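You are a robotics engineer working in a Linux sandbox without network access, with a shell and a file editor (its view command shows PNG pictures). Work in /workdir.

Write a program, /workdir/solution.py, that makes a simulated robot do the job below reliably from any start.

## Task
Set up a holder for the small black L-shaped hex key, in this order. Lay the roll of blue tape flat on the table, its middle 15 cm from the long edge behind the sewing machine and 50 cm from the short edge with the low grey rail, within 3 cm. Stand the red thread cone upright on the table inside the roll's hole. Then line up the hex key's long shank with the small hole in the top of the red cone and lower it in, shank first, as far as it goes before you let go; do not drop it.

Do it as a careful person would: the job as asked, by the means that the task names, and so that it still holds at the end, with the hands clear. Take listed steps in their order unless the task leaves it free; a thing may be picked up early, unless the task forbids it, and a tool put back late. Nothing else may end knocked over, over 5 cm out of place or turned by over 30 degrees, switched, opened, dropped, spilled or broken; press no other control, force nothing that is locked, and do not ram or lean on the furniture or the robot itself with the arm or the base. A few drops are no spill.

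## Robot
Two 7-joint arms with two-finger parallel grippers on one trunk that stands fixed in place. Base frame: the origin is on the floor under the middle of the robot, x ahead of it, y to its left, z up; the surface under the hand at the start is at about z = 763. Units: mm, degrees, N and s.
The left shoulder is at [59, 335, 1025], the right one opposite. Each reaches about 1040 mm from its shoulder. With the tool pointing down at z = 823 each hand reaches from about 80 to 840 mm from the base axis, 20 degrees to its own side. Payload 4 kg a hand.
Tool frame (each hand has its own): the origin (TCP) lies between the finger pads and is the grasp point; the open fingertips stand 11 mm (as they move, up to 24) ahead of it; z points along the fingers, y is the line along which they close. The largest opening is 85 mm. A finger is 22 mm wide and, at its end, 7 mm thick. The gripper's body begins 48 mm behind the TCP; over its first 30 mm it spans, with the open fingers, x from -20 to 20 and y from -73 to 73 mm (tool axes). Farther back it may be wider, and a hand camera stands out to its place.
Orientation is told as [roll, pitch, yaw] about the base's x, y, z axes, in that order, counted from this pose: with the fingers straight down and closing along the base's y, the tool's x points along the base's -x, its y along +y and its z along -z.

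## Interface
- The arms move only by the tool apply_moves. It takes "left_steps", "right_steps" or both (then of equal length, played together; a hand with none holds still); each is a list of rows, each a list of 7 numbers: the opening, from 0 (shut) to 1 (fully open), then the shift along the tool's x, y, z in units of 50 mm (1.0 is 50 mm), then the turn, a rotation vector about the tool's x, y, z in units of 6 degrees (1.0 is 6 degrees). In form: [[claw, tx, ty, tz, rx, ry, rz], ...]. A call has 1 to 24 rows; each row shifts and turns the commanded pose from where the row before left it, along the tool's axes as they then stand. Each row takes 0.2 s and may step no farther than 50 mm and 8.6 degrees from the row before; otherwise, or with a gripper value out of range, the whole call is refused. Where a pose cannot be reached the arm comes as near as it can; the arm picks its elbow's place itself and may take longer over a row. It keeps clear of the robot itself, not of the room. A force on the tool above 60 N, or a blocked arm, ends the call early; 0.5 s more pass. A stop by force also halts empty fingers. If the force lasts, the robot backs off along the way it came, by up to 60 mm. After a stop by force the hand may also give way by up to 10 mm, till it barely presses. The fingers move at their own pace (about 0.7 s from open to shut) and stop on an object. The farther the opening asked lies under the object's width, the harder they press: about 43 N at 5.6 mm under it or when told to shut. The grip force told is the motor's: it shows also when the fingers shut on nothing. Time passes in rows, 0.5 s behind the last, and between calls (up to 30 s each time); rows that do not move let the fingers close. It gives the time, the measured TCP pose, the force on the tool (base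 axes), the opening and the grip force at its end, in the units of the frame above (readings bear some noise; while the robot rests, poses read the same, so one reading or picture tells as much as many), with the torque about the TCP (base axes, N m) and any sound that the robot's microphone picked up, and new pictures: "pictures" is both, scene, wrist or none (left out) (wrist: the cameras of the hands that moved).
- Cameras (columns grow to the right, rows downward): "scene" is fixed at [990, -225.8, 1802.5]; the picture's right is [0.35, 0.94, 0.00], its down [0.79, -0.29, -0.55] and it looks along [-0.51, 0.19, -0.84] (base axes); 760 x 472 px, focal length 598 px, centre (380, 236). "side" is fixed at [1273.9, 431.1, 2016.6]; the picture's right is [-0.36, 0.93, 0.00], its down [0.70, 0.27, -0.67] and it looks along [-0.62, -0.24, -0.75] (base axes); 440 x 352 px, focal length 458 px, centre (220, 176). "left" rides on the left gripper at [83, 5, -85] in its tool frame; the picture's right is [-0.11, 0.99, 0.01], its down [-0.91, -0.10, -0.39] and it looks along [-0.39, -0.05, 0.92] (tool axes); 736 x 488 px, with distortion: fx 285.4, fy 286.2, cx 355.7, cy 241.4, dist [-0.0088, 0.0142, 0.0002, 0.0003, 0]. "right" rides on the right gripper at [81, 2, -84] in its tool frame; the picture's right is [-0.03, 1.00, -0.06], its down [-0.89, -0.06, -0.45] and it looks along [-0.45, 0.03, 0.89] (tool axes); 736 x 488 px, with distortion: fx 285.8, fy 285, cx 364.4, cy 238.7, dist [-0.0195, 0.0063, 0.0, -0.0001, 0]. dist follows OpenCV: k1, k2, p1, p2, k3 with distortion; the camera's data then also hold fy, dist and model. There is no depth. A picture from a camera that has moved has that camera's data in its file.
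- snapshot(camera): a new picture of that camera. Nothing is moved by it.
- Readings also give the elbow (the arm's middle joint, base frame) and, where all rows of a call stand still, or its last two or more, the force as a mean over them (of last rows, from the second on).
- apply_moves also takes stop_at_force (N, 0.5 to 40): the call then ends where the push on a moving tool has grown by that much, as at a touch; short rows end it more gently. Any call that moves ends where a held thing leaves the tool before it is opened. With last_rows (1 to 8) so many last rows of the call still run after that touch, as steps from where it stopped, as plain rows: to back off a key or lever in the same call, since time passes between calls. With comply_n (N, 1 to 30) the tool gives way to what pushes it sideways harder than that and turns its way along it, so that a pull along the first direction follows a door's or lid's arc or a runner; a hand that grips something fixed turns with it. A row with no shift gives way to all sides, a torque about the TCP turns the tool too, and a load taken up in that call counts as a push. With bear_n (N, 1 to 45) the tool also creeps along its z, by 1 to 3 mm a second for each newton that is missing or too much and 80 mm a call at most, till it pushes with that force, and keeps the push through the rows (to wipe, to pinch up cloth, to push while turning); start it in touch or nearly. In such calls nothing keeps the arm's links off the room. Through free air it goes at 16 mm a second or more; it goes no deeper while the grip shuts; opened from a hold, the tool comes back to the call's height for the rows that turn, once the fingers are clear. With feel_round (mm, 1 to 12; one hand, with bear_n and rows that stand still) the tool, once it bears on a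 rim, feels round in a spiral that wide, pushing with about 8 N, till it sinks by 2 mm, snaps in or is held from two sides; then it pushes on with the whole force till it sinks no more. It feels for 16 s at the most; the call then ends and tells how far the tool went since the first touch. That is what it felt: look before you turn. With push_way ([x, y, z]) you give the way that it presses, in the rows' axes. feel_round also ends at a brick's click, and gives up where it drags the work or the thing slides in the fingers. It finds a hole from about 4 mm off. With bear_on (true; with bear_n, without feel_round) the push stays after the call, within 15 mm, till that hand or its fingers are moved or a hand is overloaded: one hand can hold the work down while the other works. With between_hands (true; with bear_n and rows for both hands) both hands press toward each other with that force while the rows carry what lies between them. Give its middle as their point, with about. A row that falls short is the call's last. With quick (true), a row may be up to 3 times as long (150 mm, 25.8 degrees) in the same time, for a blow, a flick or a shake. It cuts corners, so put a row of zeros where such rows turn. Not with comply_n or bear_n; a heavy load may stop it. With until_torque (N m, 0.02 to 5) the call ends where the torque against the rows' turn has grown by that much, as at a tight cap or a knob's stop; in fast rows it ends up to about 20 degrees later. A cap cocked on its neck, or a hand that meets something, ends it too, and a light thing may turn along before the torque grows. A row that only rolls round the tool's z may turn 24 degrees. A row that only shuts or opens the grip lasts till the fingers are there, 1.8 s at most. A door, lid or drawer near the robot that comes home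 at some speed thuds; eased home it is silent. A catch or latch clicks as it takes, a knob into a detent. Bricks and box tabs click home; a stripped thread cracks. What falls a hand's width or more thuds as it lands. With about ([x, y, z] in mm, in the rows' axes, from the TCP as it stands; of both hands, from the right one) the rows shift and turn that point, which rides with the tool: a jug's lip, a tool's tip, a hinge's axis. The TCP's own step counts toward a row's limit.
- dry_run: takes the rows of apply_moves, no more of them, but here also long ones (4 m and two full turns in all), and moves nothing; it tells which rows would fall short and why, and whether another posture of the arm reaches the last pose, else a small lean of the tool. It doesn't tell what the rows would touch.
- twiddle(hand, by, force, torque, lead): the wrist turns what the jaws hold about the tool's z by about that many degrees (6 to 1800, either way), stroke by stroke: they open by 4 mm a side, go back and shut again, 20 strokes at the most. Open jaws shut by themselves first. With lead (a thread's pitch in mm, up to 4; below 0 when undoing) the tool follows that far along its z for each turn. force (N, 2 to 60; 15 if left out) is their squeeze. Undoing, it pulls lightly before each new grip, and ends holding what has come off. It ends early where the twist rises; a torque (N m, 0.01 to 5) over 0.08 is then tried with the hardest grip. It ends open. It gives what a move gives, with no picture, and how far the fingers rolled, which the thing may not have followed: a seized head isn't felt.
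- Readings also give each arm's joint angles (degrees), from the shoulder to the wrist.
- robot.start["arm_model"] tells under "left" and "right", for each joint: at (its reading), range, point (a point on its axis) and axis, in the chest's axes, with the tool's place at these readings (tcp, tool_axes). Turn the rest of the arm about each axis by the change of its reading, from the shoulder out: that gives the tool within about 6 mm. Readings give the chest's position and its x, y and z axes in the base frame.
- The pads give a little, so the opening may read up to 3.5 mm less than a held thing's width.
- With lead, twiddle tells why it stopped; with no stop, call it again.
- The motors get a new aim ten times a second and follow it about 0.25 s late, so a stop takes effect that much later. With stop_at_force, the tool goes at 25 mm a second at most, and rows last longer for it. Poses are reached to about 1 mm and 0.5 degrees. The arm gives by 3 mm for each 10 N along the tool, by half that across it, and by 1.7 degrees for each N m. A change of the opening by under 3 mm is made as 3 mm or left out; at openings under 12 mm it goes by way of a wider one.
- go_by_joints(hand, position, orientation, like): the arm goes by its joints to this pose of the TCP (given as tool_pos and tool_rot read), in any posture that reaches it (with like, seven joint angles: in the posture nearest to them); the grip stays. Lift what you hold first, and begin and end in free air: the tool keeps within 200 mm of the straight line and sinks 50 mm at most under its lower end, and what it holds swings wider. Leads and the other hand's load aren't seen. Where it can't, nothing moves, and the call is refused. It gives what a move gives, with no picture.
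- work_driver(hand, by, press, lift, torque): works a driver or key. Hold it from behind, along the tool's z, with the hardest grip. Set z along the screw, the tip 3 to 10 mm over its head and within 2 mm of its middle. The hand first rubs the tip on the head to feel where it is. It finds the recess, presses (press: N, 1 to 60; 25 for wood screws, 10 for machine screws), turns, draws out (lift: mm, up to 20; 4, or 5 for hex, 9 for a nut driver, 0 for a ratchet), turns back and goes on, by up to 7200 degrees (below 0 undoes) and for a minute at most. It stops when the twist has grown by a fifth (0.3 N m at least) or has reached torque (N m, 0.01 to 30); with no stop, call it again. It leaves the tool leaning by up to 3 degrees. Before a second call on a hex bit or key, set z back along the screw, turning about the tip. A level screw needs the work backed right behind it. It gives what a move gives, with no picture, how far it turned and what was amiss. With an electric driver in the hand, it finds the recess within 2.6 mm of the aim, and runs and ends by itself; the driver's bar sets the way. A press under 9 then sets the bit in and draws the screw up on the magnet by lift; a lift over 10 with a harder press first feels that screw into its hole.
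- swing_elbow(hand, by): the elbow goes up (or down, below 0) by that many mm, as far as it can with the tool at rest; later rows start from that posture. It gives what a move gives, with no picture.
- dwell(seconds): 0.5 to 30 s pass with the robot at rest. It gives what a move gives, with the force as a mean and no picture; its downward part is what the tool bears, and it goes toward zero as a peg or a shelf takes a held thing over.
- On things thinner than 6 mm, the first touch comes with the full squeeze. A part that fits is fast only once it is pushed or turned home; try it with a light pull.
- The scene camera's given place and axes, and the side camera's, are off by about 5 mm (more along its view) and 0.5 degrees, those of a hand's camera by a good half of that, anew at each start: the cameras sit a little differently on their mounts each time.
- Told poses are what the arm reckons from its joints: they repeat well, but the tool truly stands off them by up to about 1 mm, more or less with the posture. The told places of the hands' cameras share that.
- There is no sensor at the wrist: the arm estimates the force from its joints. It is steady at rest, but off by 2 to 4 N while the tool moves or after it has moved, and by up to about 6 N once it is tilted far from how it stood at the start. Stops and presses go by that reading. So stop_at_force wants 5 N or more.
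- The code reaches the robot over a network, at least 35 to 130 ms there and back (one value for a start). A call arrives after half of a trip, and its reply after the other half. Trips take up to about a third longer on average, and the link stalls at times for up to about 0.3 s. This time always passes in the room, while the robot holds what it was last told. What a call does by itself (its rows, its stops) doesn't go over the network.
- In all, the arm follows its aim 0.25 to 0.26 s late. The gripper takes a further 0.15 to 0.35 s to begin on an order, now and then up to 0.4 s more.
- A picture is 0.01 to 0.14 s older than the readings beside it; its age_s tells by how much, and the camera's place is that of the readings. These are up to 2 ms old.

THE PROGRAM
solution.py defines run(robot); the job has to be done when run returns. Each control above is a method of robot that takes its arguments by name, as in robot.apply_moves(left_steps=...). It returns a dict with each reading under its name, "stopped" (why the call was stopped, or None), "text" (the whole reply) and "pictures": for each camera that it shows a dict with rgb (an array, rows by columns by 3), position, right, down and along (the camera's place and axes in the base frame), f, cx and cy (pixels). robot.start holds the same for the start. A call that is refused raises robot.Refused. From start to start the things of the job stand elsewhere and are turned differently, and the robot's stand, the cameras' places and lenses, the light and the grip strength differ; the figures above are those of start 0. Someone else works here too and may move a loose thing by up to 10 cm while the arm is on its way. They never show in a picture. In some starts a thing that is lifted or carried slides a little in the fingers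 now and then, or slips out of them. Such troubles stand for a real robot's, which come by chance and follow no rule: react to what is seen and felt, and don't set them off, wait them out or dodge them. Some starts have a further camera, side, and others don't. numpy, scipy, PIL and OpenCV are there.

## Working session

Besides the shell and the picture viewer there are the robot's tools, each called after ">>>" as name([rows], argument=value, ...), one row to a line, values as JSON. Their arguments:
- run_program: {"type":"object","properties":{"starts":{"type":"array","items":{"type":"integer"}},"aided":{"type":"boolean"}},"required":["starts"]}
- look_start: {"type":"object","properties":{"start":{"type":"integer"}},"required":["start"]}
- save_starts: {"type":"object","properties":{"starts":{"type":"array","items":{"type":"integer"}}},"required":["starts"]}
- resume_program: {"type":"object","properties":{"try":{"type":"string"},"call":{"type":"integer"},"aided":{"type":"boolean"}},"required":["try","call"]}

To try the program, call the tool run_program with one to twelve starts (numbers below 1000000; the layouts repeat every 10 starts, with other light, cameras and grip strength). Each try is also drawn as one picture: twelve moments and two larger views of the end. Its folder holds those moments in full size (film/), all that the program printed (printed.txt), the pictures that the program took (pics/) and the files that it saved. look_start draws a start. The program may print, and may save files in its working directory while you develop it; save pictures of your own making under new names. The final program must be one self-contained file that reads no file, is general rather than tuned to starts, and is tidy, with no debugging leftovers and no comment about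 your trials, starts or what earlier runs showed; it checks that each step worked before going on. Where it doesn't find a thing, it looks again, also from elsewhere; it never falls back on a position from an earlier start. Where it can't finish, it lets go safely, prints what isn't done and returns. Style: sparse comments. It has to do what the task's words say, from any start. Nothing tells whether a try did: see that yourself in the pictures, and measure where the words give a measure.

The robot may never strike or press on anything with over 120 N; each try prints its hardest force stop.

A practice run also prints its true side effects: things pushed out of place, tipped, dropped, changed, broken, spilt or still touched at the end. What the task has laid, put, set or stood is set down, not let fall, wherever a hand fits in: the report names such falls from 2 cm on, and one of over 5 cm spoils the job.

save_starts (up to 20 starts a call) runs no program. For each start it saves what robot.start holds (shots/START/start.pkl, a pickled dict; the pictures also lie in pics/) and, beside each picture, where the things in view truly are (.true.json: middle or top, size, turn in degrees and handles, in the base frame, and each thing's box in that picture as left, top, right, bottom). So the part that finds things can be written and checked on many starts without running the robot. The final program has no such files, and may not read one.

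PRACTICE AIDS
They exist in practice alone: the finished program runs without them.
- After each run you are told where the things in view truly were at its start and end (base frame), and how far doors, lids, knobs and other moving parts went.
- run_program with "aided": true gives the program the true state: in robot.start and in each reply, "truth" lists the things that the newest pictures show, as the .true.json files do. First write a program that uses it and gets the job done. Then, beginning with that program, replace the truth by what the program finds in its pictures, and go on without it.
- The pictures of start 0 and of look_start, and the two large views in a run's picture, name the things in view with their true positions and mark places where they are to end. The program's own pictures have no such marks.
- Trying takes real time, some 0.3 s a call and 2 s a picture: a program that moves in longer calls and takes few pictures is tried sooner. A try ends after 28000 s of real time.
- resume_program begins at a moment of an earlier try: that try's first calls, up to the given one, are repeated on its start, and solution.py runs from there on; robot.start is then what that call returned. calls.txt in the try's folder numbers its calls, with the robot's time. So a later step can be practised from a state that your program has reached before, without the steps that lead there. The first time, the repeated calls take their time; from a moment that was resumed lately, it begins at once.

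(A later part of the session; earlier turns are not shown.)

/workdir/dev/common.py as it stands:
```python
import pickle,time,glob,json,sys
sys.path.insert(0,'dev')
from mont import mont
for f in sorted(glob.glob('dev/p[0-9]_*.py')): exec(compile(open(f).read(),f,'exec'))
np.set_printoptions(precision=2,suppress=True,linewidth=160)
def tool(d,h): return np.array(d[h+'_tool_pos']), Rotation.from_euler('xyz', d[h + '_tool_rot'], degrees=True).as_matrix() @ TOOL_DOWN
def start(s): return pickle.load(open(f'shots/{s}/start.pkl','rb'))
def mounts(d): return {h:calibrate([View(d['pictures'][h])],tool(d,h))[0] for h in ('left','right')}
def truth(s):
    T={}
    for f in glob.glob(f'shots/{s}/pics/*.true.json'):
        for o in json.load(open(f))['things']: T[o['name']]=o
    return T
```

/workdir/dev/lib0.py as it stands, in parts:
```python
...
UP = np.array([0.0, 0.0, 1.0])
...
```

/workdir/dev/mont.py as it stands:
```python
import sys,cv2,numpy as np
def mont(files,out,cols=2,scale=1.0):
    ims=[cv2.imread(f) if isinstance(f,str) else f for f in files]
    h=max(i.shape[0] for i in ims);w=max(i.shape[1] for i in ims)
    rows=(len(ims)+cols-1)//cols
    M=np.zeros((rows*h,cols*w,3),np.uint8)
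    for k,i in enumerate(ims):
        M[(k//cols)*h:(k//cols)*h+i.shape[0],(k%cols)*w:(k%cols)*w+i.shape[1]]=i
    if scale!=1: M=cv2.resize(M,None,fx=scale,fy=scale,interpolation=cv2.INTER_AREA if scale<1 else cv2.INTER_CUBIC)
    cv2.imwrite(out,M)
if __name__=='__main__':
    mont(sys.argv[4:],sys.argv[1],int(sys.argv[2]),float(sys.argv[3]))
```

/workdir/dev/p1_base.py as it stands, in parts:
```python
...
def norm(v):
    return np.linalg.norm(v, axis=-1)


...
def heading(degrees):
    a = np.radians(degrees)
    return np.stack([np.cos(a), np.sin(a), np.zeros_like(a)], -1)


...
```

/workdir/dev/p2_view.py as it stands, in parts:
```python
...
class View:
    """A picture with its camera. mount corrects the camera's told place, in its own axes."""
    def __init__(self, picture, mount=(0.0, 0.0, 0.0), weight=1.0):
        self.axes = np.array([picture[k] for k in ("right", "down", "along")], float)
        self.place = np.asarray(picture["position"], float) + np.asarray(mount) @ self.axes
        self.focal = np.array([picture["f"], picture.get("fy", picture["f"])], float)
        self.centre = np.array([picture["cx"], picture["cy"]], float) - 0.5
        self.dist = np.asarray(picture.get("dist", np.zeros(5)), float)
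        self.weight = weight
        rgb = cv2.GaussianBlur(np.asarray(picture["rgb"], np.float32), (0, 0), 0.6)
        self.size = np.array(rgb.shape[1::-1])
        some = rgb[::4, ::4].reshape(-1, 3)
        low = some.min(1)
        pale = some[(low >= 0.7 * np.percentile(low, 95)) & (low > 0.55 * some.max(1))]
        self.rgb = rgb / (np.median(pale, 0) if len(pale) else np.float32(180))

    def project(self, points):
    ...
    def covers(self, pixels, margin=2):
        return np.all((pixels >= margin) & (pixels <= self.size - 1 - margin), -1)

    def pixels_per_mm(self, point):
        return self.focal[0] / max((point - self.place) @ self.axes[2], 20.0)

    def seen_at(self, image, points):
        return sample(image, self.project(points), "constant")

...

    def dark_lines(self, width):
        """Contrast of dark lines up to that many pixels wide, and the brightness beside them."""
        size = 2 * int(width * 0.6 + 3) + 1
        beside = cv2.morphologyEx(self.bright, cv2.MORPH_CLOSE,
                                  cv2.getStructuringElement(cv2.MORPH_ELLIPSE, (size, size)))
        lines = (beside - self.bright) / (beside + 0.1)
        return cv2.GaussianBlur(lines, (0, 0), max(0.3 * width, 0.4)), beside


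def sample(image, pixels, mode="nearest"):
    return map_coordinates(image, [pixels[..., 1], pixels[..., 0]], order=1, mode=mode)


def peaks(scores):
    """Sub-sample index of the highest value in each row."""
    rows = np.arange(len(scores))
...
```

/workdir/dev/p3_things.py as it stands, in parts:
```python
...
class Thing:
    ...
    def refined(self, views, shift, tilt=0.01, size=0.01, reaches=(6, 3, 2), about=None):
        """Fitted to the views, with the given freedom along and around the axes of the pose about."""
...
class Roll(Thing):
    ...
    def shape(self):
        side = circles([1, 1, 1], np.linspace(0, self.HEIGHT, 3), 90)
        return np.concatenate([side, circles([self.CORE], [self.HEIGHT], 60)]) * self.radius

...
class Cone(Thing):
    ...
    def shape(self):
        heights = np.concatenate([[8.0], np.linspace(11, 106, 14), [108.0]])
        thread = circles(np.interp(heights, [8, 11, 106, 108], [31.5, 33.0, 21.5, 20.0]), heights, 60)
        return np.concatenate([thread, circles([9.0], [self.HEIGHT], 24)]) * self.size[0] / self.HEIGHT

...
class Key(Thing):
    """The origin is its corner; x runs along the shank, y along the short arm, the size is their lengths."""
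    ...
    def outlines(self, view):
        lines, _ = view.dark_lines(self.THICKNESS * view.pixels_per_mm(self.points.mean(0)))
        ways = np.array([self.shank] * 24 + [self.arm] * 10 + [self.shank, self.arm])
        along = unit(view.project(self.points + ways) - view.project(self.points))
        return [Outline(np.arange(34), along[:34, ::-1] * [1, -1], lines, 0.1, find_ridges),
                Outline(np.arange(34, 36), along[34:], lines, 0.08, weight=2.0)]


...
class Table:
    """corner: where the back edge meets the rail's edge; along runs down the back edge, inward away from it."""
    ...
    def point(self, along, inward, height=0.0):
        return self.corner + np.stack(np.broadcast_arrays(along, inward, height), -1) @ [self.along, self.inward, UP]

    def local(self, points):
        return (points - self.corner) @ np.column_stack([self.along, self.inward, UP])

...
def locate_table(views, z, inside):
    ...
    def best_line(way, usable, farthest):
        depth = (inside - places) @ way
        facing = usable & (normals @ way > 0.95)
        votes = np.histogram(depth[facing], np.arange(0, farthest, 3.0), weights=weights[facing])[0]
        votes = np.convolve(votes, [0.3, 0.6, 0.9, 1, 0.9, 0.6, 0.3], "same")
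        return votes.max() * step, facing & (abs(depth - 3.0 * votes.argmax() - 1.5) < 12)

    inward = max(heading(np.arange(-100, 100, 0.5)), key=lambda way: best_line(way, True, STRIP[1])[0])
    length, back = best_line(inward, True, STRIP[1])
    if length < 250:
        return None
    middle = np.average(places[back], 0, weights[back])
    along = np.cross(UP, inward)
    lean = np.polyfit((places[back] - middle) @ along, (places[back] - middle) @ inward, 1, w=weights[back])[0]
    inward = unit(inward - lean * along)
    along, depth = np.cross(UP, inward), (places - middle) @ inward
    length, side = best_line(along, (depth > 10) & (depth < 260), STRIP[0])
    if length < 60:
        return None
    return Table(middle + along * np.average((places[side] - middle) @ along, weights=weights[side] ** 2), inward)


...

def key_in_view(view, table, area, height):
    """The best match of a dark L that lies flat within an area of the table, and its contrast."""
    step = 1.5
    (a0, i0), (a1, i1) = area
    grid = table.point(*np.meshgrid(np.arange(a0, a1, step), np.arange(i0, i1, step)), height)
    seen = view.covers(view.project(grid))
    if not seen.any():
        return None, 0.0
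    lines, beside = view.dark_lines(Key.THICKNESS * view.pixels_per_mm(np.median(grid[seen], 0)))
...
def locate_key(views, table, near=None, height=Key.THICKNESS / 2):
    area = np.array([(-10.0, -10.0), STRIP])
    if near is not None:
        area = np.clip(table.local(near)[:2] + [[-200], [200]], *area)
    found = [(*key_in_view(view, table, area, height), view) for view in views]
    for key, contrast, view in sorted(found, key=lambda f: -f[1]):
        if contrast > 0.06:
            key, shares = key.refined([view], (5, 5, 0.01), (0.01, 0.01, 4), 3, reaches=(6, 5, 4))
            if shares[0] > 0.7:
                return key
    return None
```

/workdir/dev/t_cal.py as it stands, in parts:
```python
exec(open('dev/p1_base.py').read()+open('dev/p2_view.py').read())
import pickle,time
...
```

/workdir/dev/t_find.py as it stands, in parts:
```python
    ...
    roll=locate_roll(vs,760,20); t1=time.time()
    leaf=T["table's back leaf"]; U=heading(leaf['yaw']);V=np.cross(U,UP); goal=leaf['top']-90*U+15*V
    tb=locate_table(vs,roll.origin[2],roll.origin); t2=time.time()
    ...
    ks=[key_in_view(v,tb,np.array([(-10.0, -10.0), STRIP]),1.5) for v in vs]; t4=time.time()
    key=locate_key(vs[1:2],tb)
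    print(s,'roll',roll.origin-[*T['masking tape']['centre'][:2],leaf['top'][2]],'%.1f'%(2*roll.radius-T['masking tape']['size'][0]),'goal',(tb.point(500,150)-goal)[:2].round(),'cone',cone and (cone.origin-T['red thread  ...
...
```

View /workdir/dev/m1.png

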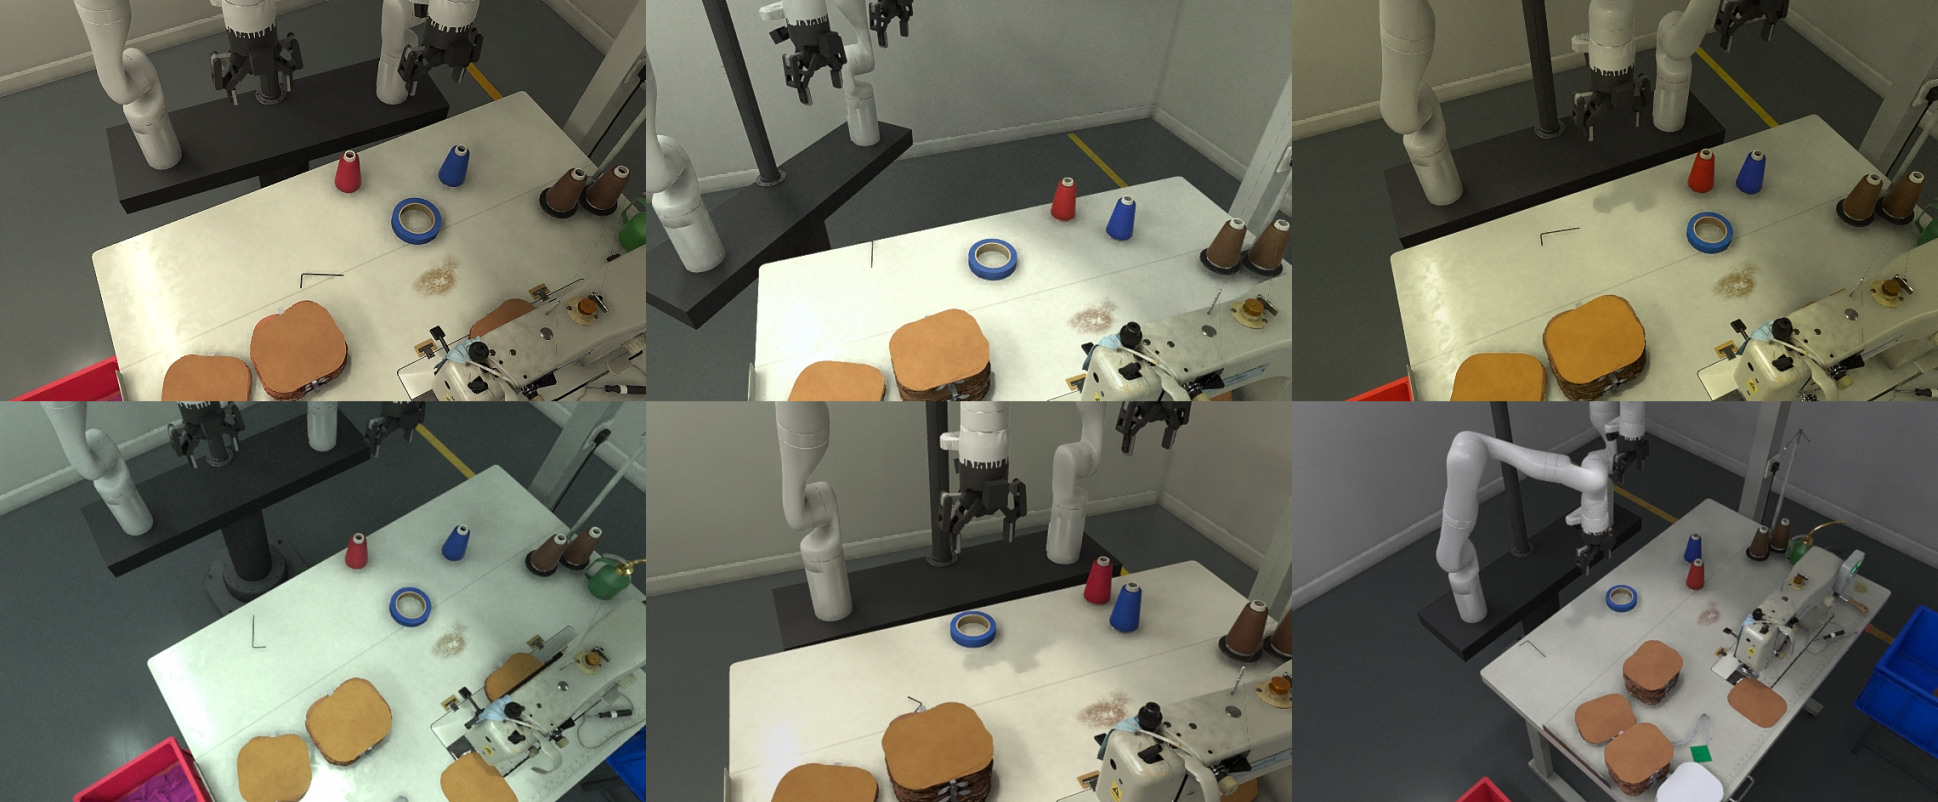

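View /workdir/start0/pics/000_scene.png

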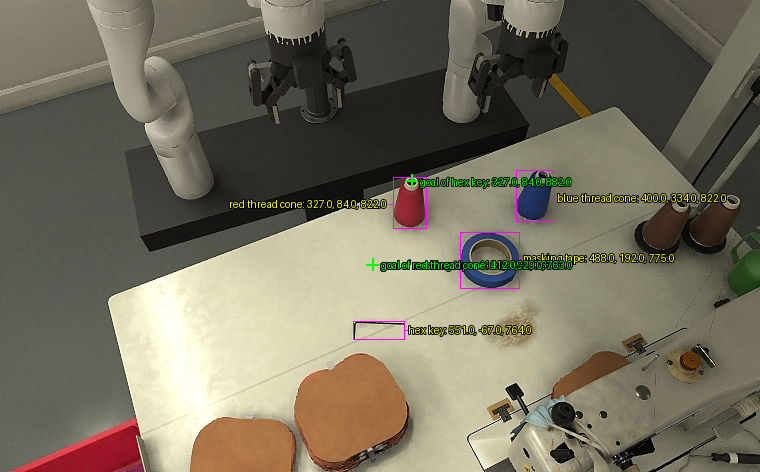

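```bash
cd /workdir && cat > dev/pk.py <<'E'
import sys,pickle,glob,cv2
sys.path.insert(0,'dev')
from mont import mont
mont([pickle.load(open(f,'rb'))['pic']['rgb'][...,::-1].copy() for f in sys.argv[4:]],sys.argv[1],int(sys.argv[2]),float(sys.argv[3]))
E
python dev/pk.py dev/m1.png 4 0.66 runs/003_start6/s0[12456789]*.pkl runs/003_start6/s1*.pkl
python - <<'E'
exec(open('/workdir/dev/common.py').read())
for s in range(10):
    T=truth(s); d=start(s)
    leaf=T["table's back leaf"]; U=heading(leaf['yaw']);V=np.cross(U,UP); goal=leaf['top']-110*U+11*V
    tb=Table(goal-500*U-150*V,V)
    print(s,'Vhead %.0f'%(leaf['yaw']-90),'goal',goal.round(), 'shoulders',tb.local(np.array([59,335,1025.])).round(),tb.local(np.array([59,-335,1025.])).round(),'tcp',tb.local(np.array(d['left_tool_pos'])).round(),tb.local(np.array(d['right_tool_pos'])).round())
    for s2 in (s,s+10,s+20,s+30):
        T=truth(s2);leaf=T["table's back leaf"]; U=heading(leaf['yaw']);V=np.cross(U,UP); goal=leaf['top']-110*U+11*V
        tb=Table(goal-500*U-150*V,V)
        print('    ',*[ (n[:4],tb.local(np.array(T[n]['centre']))[:2].round()) for n in ('masking tape','red thread cone','blue thread cone','hex key') if n in T], 'keyyaw', round(T['hex key']['yaw']-leaf['yaw']))
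E
```

```text
0 Vhead 5 goal [412. -29. 763.] shoulders [ 893. -170.  262.] [ 226. -228.  262.] tcp [731. 171. 382.] [426.  92. 420.]
     ('mask', array([713., 245.])) ('red ', array([620.,  76.])) ('blue', array([862., 170.])) ('hex ', array([450., 286.])) keyyaw -208
     ('mask', array([713., 245.])) ('red ', array([620.,  76.])) ('blue', array([862., 170.])) ('hex ', array([450., 286.])) keyyaw -208
     ('mask', array([713., 245.])) ('red ', array([620.,  76.])) ('blue', array([862., 170.])) ('hex ', array([450., 286.])) keyyaw -208
     ('mask', array([713., 245.])) ('red ', array([620.,  76.])) ('blue', array([862., 170.])) ('hex ', array([450., 286.])) keyyaw -208
1 Vhead -45 goal [669. -49. 752.] shoulders [ 340. -553.  273.] [-134.  -79.  273.] tcp [ 417. -236.  431.] [227. -20. 409.]
     ('mask', array([537., 165.])) ('red ', array([783.,  57.])) ('hex ', array([249.,  39.])) keyyaw 79
     ('mask', array([537., 165.])) ('red ', array([783.,  57.])) ('hex ', array([249.,  39.])) keyyaw 79
     ('mask', array([537., 165.])) ('red ', array([783.,  57.])) ('hex ', array([249.,  39.])) keyyaw 79
     ('mask', array([537., 165.])) ('red ', array([783.,  57.])) ('hex ', array([249.,  39.])) keyyaw 79
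2 Vhead -1 goal [371.  10. 757.] shoulders [ 820. -168.  268.] [ 150. -156.  268.] tcp [791. 121. 420.] [493. 155. 332.]
     ('mask', array([698., 251.])) ('red ', array([759., 105.])) ('blue', array([870., 158.])) ('hex ', array([377., 113.])) keyyaw -193
     ('mask', array([698., 251.])) ('red ', array([759., 105.])) ('blue', array([870., 158.])) ('hex ', array([377., 113.])) keyyaw -193
     ('mask', array([698., 251.])) ('red ', array([759., 105.])) ('blue', array([870., 158.])) ('hex ', array([377., 113.])) keyyaw -193
     ('mask', array([698., 251.])) ('red ', array([759., 105.])) ('blue', array([870., 158.])) ('hex ', array([377., 113.])) keyyaw -193
3 Vhead 2 goal [636.  37. 758.] shoulders [ 817. -416.  267.] [ 148. -439.  267.] tcp [739.  -7. 333.] [ 361. -131.  407.]
     ('mask', array([656., 253.])) ('red ', array([623.,  50.])) ('blue', array([871., 180.])) ('hex ', array([285.,  88.])) keyyaw -121
     ('mask', array([656., 253.])) ('red ', array([623.,  50.])) ('hex ', array([285.,  88.])) keyyaw -121
     ('mask', array([656., 253.])) ('red ', array([623.,  50.])) ('hex ', array([285.,  88.])) keyyaw -121
     ('mask', array([656., 253.])) ('red ', array([623.,  50.])) ('blue', array([871., 180.])) ('hex ', array([285.,  88.])) keyyaw -121
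4 Vhead -3 goal [362. -82. 758.] shoulders [ 901. -175.  267.] [ 232. -140.  267.] tcp [854. 140. 421.] [482. 237. 341.]
     ('mask', array([526.,  79.])) ('red ', array([861.,  63.])) ('blue', array([865., 176.])) ('hex ', array([311., 266.])) keyyaw 40
     ('mask', array([526.,  79.])) ('red ', array([861.,  63.])) ('blue', array([865., 176.])) ('hex ', array([311., 266.])) keyyaw 40
     ('mask', array([526.,  79.])) ('red ', array([861.,  63.])) ('blue', array([865., 176.])) ('hex ', array([311., 266.])) keyyaw 40
     ('mask', array([526.,  79.])) ('red ', array([861.,  63.])) ('blue', array([865., 176.])) ('hex ', array([311., 266.])) keyyaw 40
5 Vhead -1 goal [444.  13. 761.] shoulders [ 815. -241.  264.] [ 146. -229.  264.] tcp [662.  35. 421.] [379. 155. 309.]
     ('mask', array([530., 123.])) ('red ', array([765., 266.])) ('blue', array([870., 175.])) ('hex ', array([169.,  62.])) keyyaw 86
     ('mask', array([530., 123.])) ('red ', array([765., 266.])) ('blue', array([870., 175.])) ('hex ', array([169.,  62.])) keyyaw 86
     ('mask', array([530., 123.])) ('red ', array([765., 266.])) ('blue', array([870., 175.])) ('hex ', array([169.,  62.])) keyyaw 86
     ('mask', array([530., 123.])) ('red ', array([765., 266.])) ('blue', array([870., 175.])) ('hex ', array([169.,  62.])) keyyaw 86
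6 Vhead -2 goal [367. -45. 755.] shoulders [ 869. -171.  270.] [ 200. -148.  270.] tcp [733. 197. 405.] [426. 229. 354.]
     ('mask', array([565., 119.])) ('red ', array([704., 228.])) ('blue', array([870., 164.])) ('hex ', array([345., 249.])) keyyaw -213
     ('mask', array([565., 119.])) ('red ', array([704., 228.])) ('blue', array([870., 164.])) ('hex ', array([345., 249.])) keyyaw -213
     ('mask', array([565., 119.])) ('red ', array([704., 228.])) ('blue', array([870., 164.])) ('hex ', array([345., 249.])) keyyaw -213
     ('mask', array([565., 119.])) ('red ', array([704., 228.])) ('blue', array([870., 164.])) ('hex ', array([345., 249.])) keyyaw -213
7 Vhead 1 goal [415.  33. 760.] shoulders [ 808. -201.  265.] [ 138. -212.  265.] tcp [756.  97. 434.] [432. 109. 365.]
     ('mask', array([533., 186.])) ('red ', array([664.,  43.])) ('blue', array([880., 178.])) ('hex ', array([287., 134.])) keyyaw -248
     ('mask', array([533., 186.])) ('red ', array([664.,  43.])) ('blue', array([880., 178.])) ('hex ', array([287., 134.])) keyyaw -248
     ('mask', array([533., 186.])) ('red ', array([664.,  43.])) ('blue', array([880., 178.])) ('hex ', array([287., 134.])) keyyaw -248
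     ('mask', array([533., 186.])) ('red ', array([664.,  43.])) ('hex ', array([287., 134.])) keyyaw -248
8 Vhead -2 goal [395. -16. 752.] shoulders [ 839. -198.  273.] [ 170. -175.  273.] tcp [809. 204. 360.] [358. 192. 364.]
     ('mask', array([727., 117.])) ('red ', array([605., 141.])) ('blue', array([860., 168.])) ('hex ', array([328., 111.])) keyyaw -149
     ('mask', array([727., 117.])) ('red ', array([605., 141.])) ('blue', array([860., 168.])) ('hex ', array([328., 111.])) keyyaw -149
     ('mask', array([727., 117.])) ('red ', array([605., 141.])) ('blue', array([860., 168.])) ('hex ', array([328., 111.])) keyyaw -149
     ('mask', array([727., 117.])) ('red ', array([605., 141.])) ('blue', array([860., 168.])) ('hex ', array([328., 111.])) keyyaw -149
9 Vhead 3 goal [418. -28. 754.] shoulders [ 882. -189.  271.] [ 212. -224.  271.] tcp [819. 207. 340.] [452.  98. 428.]
     ('mask', array([524., 234.])) ('red ', array([751., 147.])) ('blue', array([876., 160.])) ('hex ', array([172.,  82.])) keyyaw 63
     ('mask', array([524., 234.])) ('red ', array([751., 147.])) ('blue', array([876., 160.])) ('hex ', array([172.,  82.])) keyyaw 63
     ('mask', array([524., 234.])) ('red ', array([751., 147.])) ('blue', array([876., 160.])) ('hex ', array([172.,  82.])) keyyaw 63
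     ('mask', array([524., 234.])) ('red ', array([751., 147.])) ('blue', array([876., 160.])) ('hex ', array([172.,  82.])) keyyaw 63
```

View /workdir/dev/m1.png

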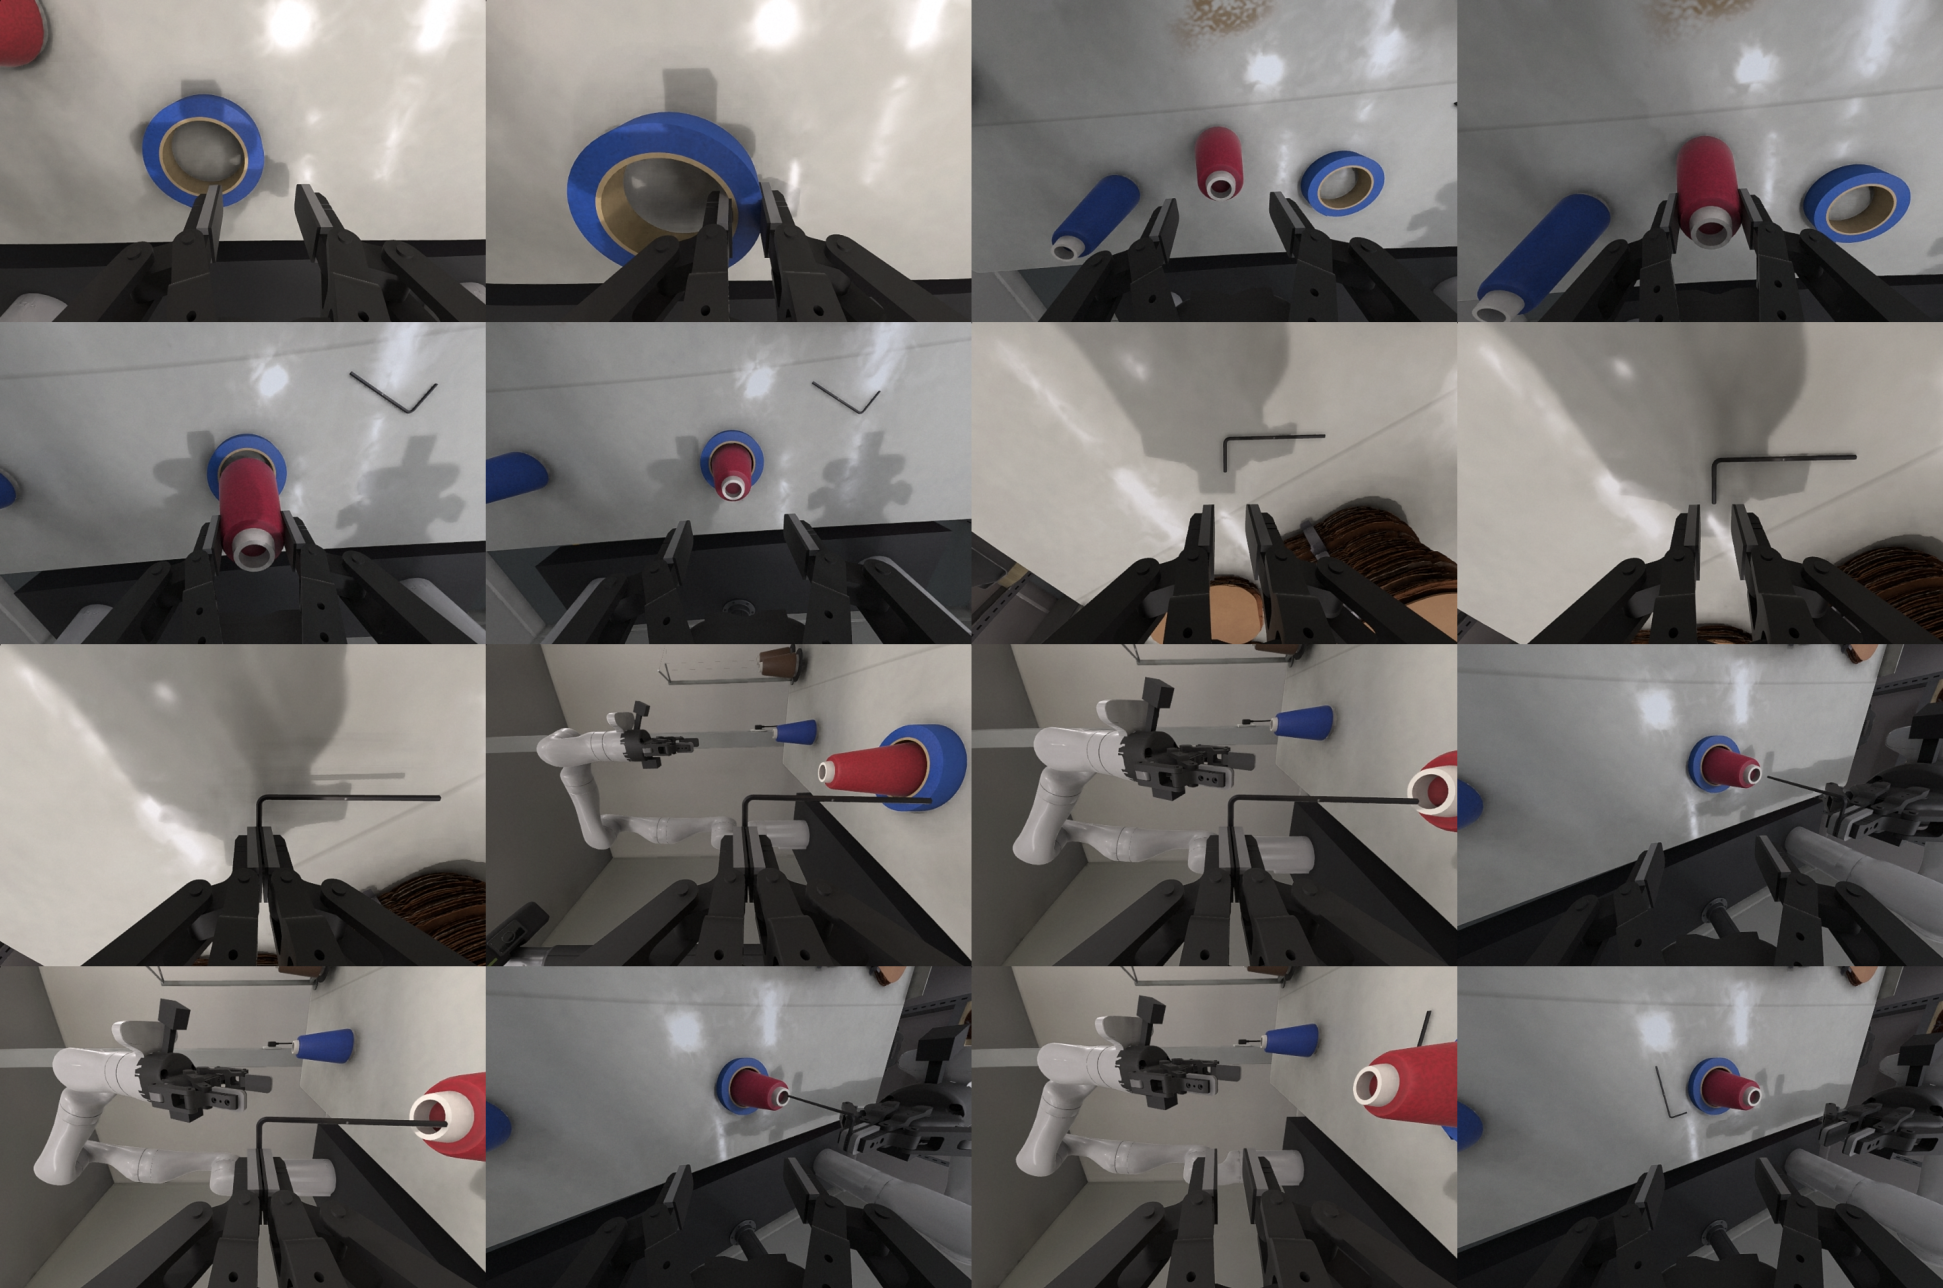

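```bash
cd /workdir && python - <<'E'
import re
s=open('dev/p3_things.py').read()
i=s.index('def key_in_view')
s=s[:i]+'''def key_in_view(view, table, area):
    """The best dark stroke of the shank's length in an area of the table, as a key, and its contrast."""
    step = 1.5
    grid = table.point(*np.meshgrid(*(np.arange(low, high, step) for low, high in area.T)), Key.THICKNESS / 2)
    seen = grid[view.covers(view.project(grid))]
    if not len(seen):
        return None, 0.0
    width = Key.THICKNESS * view.pixels_per_mm(seen[norm(seen - view.place).argmin()])
    on_table = view.seen_at(cv2.erode(closed(view.bare, width), np.ones((3, 3), np.uint8)), grid) > 0.5
    plan = np.minimum(view.seen_at(view.dark_lines(width), grid), 0.45) * on_table
    plan = cv2.GaussianBlur(cv2.dilate(plan, np.ones((3, 3), np.uint8)), (0, 0), 0.7) - cv2.blur(plan, (15, 15))
    middles = np.argwhere(plan > 0.08)[:, ::-1]
    if not len(middles):
        return None, 0.0
    middles = middles[::len(middles) // 2500 + 1]

    def mean_along(image, starts, ways, first, last):
        cells = np.int32(starts[..., None, :] + ways[..., None, :] * np.linspace(first, last, 6)[:, None] / step + 0.5)
        return image[np.clip(cells[..., 1], 0, len(image) - 1), np.clip(cells[..., 0], 0, image.shape[1] - 1)].mean(-1)

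    ways = heading(np.arange(0, 180, 2.5))[:, :2]
    parts = np.array([mean_along(plan, middles[:, None], ways, *span)
                      for span in ((-41, -16), (-12, 12), (16, 41), (-74, -54), (54, 74))])
    scores = 0.5 * (parts[:3].mean(0) + parts[:3].min(0)) - np.maximum(parts[3:].max(0), 0)
    best = np.unravel_index(scores.argmax(), scores.shape)
    middle, way, contrast = middles[best[0]], ways[best[1]], scores[best]
    guessed = np.where(on_table, plan, 0.4 * contrast)
    corner, shank, arm = max(((middle - end * way * half / step, end * way, side * way[::-1] * [1, -1])
                              for end, side, half in product((1, -1), (1, -1), np.arange(39, 56, step))),
                             key=lambda o: mean_along(guessed, o[0], o[2], 8, 30))
    contrast += 0.5 * mean_along(guessed, corner, arm, 8, 30)
    shank, arm = (way @ [table.along, table.inward] for way in (shank, arm))
    return Key(table.point(*(area[0] + corner * step), Key.THICKNESS / 2),
               np.column_stack([shank, arm, np.cross(shank, arm)]), np.array(Key.LENGTHS)), contrast


def locate_key(views, table, near=None):
    area = np.array([(-40.0, -40.0), STRIP])
    if near is not None:
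        area = np.clip(table.local(near)[:2] + [[-220], [220]], *area)
    found = [(*key_in_view(view, table, area), view) for view in views]
    for key, contrast, view in sorted(found, key=lambda f: -f[1] * f[2].weight ** 0.1):
        if contrast > 0.12:
            key, shares = key.refined([view], (5, 5, 0.01), (0.01, 0.01, 4), 2, reaches=(8, 6, 4))
            if shares[0] > 0.55:
                return key
    return None


'''
s=s.replace("lines, _ = view.dark_lines(","lines = view.dark_lines(")
s=s.replace("""        return votes.max() * step, facing & (abs(depth - 3.0 * votes.argmax() - 1.5) < 12)
""","""        return votes.max(), facing & (abs(depth - 3.0 * votes.argmax() - 1.5) < 12)
""")
s=s.replace("""    length, back = best_line(inward, True, STRIP[1])
    if length < 250:""","""    _, back = best_line(inward, True, STRIP[1])
    if back.sum() * step < 400:""")
s=s.replace("""    length, side = best_line(along, (depth > 10) & (depth < 260), STRIP[0])
    if length < 60:""","""    _, side = best_line(along, (depth > 10) & (depth < 260), STRIP[0])
    if side.sum() * step < 100:""")
open('dev/p3_things.py','w').write(s)
s=open('dev/p2_view.py').read()
i=s.index('    def dark_lines'); j=s.index('def sample')
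s=s[:i]+'''    def dark_lines(self, width):
        """Contrast of dark lines up to that many pixels wide."""
        width = round(width)
        if width not in self.lines:
            beside = closed(self.bright, width)
            self.lines[width] = cv2.GaussianBlur((beside - self.bright) / (beside + 0.1), (0, 0), max(0.3 * width, 0.4))
        return self.lines[width]


def closed(image, width):
    size = 2 * int(width * 0.6 + 3) + 1
    return cv2.morphologyEx(image, cv2.MORPH_CLOSE, cv2.getStructuringElement(cv2.MORPH_ELLIPSE, (size, size)))


'''+s[j:]
s=s.replace("        self.weight = weight\n","        self.weight, self.lines = weight, {}\n")
open('dev/p2_view.py','w').write(s)
s=open('dev/t_find.py').read()
s=s.replace("-90*U+15*V","-110*U+11*V").replace("locate_key(vs[1:2],tb)","locate_key(vs,tb)").replace("(-10.0, -10.0)","(-40.0,-40.0)")
open('dev/t_find.py','w').write(s)
E
(python dev/t_find.py $(seq 0 19) > /tmp/a.txt & python dev/t_find.py $(seq 20 39) > /tmp/b.txt; wait; cat /tmp/a.txt /tmp/b.txt)
```

```text
Traceback (most recent call last):
  File "/workdir/dev/t_find.py", line 12, in <module>
    ks=[key_in_view(v,tb,np.array([(-40.0,-40.0), STRIP]),1.5) for v in vs]; t4=time.time()
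        ~~~~~~~~~~~^^^^^^^^^^^^^^^^^^^^^^^^^^^^^^^^^^^^^^^^^^^
TypeError: key_in_view() takes 3 positional arguments but 4 were given
Traceback (most recent call last):
  File "/workdir/dev/t_find.py", line 12, in <module>
    ks=[key_in_view(v,tb,np.array([(-40.0,-40.0), STRIP]),1.5) for v in vs]; t4=time.time()
        ~~~~~~~~~~~^^^^^^^^^^^^^^^^^^^^^^^^^^^^^^^^^^^^^^^^^^^
TypeError: key_in_view() takes 3 positional arguments but 4 were given
```

```bash
cd /workdir && sed -i 's/STRIP\]),1.5)/STRIP]))/' dev/t_find.py && export OMP_NUM_THREADS=1 OPENBLAS_NUM_THREADS=1 && (python dev/t_find.py $(seq 0 19) > /tmp/a.txt & python dev/t_find.py $(seq 20 39) > /tmp/b.txt; wait; cat /tmp/a.txt /tmp/b.txt)
```

```text
0 roll [-0.71  2.29 -5.37] 1.4 goal [-5. -3.] cone [0.2 0.3] True key [ 1.2 -0.2] [93.5 34.5] 0.49 0.35 0.33 0.26X
1 roll [ 1.38  1.16 -1.62] 0.4 goal [-2.  5.] cone [5. 1.] True key [ 0.2 -0.7] [93.9 34.5] 0.30 0.23 0.17 0.17X
2 roll [-1.58 -0.22 -0.44] -0.5 goal [-3.  4.] cone [-0.7  0.5] True key [-2.5  1.7] [93.6 34.4] 0.41 0.40 0.47 0.15X
3 roll [-0.9   0.95 -0.25] -1.0 goal [-1.  3.] cone [-0.8  0.8] True key [1.5 1.8] [93.7 34.2] 0.24X 0.30 0.48 0.24
4 roll [1.53 0.21 0.61] -1.3 goal [ 0. -1.] cone [-0.4 -2.6] True key [-0.2  1.7] [93.6 33.9] 0.29X 0.38 0.34 0.23X
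5 roll [  2.63   1.4  -11.04] 3.0 goal [ -4. -10.] cone [4.9 5.6] True key [ 0.7 -7.9] [95.1 35.9] 0.27X 0.52 0.46 0.25X
6 roll [-0.52  1.09 -4.26] 0.8 goal [-1. -2.] cone [-0.2  1.7] True key [ 1.9 -0.1] [93.6 35. ] 0.28 0.45 0.36 0.40
7 roll [ 0.38  0.05 -3.41] 0.0 goal [-2. -3.] cone [0.1 0.6] True key [-1.5 -1.5] [93.5 34.5] 0.37 0.42 0.49 0.23
8 roll [ 1.18 -1.64 -5.27] 2.1 goal [-7. -7.] cone [ 0.9 -2.4] True key [-0.8 -5.2] [94.4 34.6] 0.36 0.40 0.48 0.28
9 roll [-1.13  2.96  2.85] -1.1 goal [ 0. 11.] cone [-0.3  1.5] True key [0.2 6. ] [93.  34.7] 0.47 0.42 0.06X 0.30
10 roll [ 1.34  1.19 -3.53] 1.2 goal [-4. -1.] cone [0.5 1.2] True key [1.6 0.4] [93.9 34.6] 0.39 0.35 0.22 0.40
11 roll [ 0.12  0.54 -6.22] 2.5 goal [-6. -0.] cone [1.2 1.5] True key [ 3.2 -4. ] [94.2 35.1] 0.29 0.31 0.32 0.24
12 roll [ 0.31  1.31 -3.37] 0.1 goal [-4.  3.] cone [0.2 1.9] True key [-1.6  1.7] [93.2 34.6] 0.40 0.51 0.14X 0.12X
13 roll [ 0.14  2.51 -6.7 ] -0.3 goal [-6. -6.] cone [-1.4  1. ] True key [ 2.9 -1.8] [94.4 34.5] 0.39 0.33 0.37 0.18X
14 roll [ 3.59 -0.4   0.02] 0.1 goal [-4.  1.] cone [ 3.  -1.1] True key [-1.7  0.3] [93.2 34.5] 0.30 0.31 0.16X 0.38
15 roll [ 0.22  0.58 -2.53] 0.9 goal [-0. -1.] cone [-0.3  0.9] True key [-0.5 -1. ] [93.3 35.2] 0.31X 0.42 0.39 0.25X
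16 no table
17 roll [-0.16 -0.84 -5.26] 1.1 goal [-3. -7.] cone [-2.1 -0.2] True key [ 2.  -3.2] [93.3 35.4] 0.24X 0.39 0.47 0.22X
18 roll [ 0.19 -0.86 -3.07] 1.2 goal [-5. -3.] cone [ 0.3 -0.3] True key [ 0.1 -0.3] [93.3 34.2] 0.45 0.51 0.50 0.23X
19 roll [-0.79 -1.12 -1.91] 0.2 goal [-3. -4.] cone [-1.3 -1.2] True key [-0.9 -2.8] [93.5 35.2] 0.27 0.45 0.45 0.26X
[0.12 0.31 0.19 0.45]
20 roll [ 2.51  0.02 -4.19] 1.0 goal [-7. -5.] cone [0.6 1.1] True key [ 1.  -1.4] [93.9 35. ] 0.37 0.50 0.42 0.29
21 roll [-2.2   1.53 -5.09] -0.2 goal [-3. -2.] cone [-0.6  0.8] True key [ 0.  -3.1] [94.4 35. ] 0.18X 0.30 0.45 0.22X
22 roll [-1.52 -0.08  0.61] -0.4 goal [-2.  5.] cone [-1.1 -0.3] True key [-0.2  2.5] [92.4 34.5] 0.31 0.52 0.46 0.32X
23 roll [ 0.32 -0.3  -0.88] -1.0 goal [-6. -4.] cone [ 0.7 -0.7] True key [-0.2 -0.5] [93.9 34.5] 0.29 0.17X 0.34 0.22X
24 roll [1.36 2.85 1.79] -0.5 goal [-3.  9.] cone [ 0.8 -1. ] True key [-1.5  2. ] [93.4 34.3] 0.44 0.46 0.46 0.28
25 roll [ 2.44 -0.7  -6.04] 1.5 goal [-2. -8.] cone [3.2 1.2] True key [ 1.  -5.2] [94.4 35.6] 0.43 0.52 0.07X 0.28
26 roll [-1.86  4.21  1.35] -3.7 goal [ 2. -8.] cone [-5.6  3.2] True key [-6.2 -1.8] [94.8 35. ] 0.42 0.44 0.43 0.16
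27 roll [ 0.32  1.02 -7.9 ] 1.9 goal [-3. -7.] cone [-0.9  1.7] True key [-0.5  0.9] [93.3 35.2] 0.36 0.42 0.50 0.17X
28 roll [ 0.45 -0.56 -0.48] 0.9 goal [-4.  2.] cone [0.2 0.2] True key [-1.3  1.7] [93.5 34.2] 0.24X 0.39 0.45 0.22X
29 roll [ 0.44  0.22 -0.16] -0.2 goal [-0. -1.] cone [-0.6 -0.4] True key [0.6 1.2] [93.9 35.3] 0.27X 0.35 0.45 0.37
30 roll [ 3.14  0.51 -4.15] 1.0 goal [-10.  -4.] cone [1.2 1.5] True key [ 2.2 -0.7] [93.6 35.1] 0.31X 0.42 0.45 0.13X
31 roll [ 4.45 -0.6  -7.74] 2.0 goal [-5. -0.] cone [ 3.1 -1.3] True key [ 0.7 -1.1] [94.5 34.5] 0.23 0.36 0.35 0.15
32 roll [-2.16 -0.32 -0.23] -0.6 goal [-6.  2.] cone [-0.4 -0.6] True key [-0.9  1.2] [92.9 34.5] 0.46 0.52 0.38X 0.23X
33 roll [ 1.91  2.77 -2.3 ] -2.2 goal [-5.  2.] cone [0.7 2.1] True key [0.9 1.7] [93.6 34.3] 0.36 0.36 0.34 0.46
34 roll [-0.07 -1.   -3.08] 1.1 goal [-9. -5.] cone [0.6 1.2] True key [-0.4 -2. ] [94.1 34.4] 0.21X 0.40 0.20X 0.25X
35 roll [-2.3   1.86 -2.5 ] 0.6 goal [-6.  1.] cone [-0.7  0.9] True key [0.1 0.4] [93.2 35.3] 0.23X 0.51 0.35X 0.25X
36 roll [ 0.41 -0.66 -3.78] 0.3 goal [-3. -4.] cone [ 0.6 -1. ] True key [ 1.8 -2.7] [93.7 35. ] 0.40 0.29 0.45 0.15X
37 roll [-0.12 -0.44  0.58] 0.4 goal [-6.  2.] cone [ 1.1 -0.2] True key [0.4 1.3] [93.  34.5] 0.29 0.50 0.46 0.40
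38 roll [ 1.67  2.75 -6.98] 2.2 goal [-6. -5.] cone [1.5 2.1] True key [ 2.  -0.5] [93.7 34.3] 0.22 0.48 0.33 0.23X
39 roll [-0.76  0.83 -0.76] 0.5 goal [-3.  2.] cone [-1.4  1.4] True key [-0.8  0.6] [93.3 35.1] 0.31 0.50 0.11X 0.18X
[0.11 0.31 0.27 0.41]
```

```bash
cd /workdir && cat > dev/t_fp.py <<'E'
exec(open('dev/common.py').read())
ims=[]
for s in (0,3,4,5,15,17,22,28,29,30,32,35):
    d=start(s);M=mounts(d);T=truth(s)
    vs=[View(p,M[c]) if c in M else View(p,weight=0.05) for c,p in d['pictures'].items()]
    leaf=T["table's back leaf"]; U=heading(leaf['yaw']);V=np.cross(U,UP); goal=leaf['top']-110*U+11*V
    tb=Table(goal-500*U-150*V,V)
    k=T['hex key'];kx=heading(k['yaw']);ky=np.cross(UP,kx);kc=k['centre']+kx*46-ky*16.5
    for (c,p),v in zip(d['pictures'].items(),vs):
        key,con=key_in_view(v,tb,np.array([(-40.0,-40.0), STRIP]))
        if key and norm(key.origin-kc)>30 and con>0.2:
            k2,sh=key.refined([v], (5, 5, 0.01), (0.01, 0.01, 4), 2, reaches=(8, 6, 4))
            im=p['rgb'][...,::-1].copy()
            px=v.project(key.points); m=px.mean(0)
            im=cv2.resize(cv2.getRectSubPix(im,(120,120),tuple(map(float,m))),None,fx=3,fy=3,interpolation=cv2.INTER_CUBIC)
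            for q in px[[0,23,33]]: cv2.circle(im,tuple(np.int32((q-m+60)*3)),3,(0,255,0),1)
            cv2.putText(im,f'{s} {c} {con:.2f} sh{sh[0]:.2f} {tb.local(key.origin)[:2].round()}',(2,14),0,0.45,(0,0,255),1)
            ims.append(im)
mont(ims,'dev/m1.png',5)
d=start(16); mont([p['rgb'][...,::-1] for p in d['pictures'].values()],'dev/m2.png',2)
E
python dev/t_fp.py
```

```text
(no output)
```

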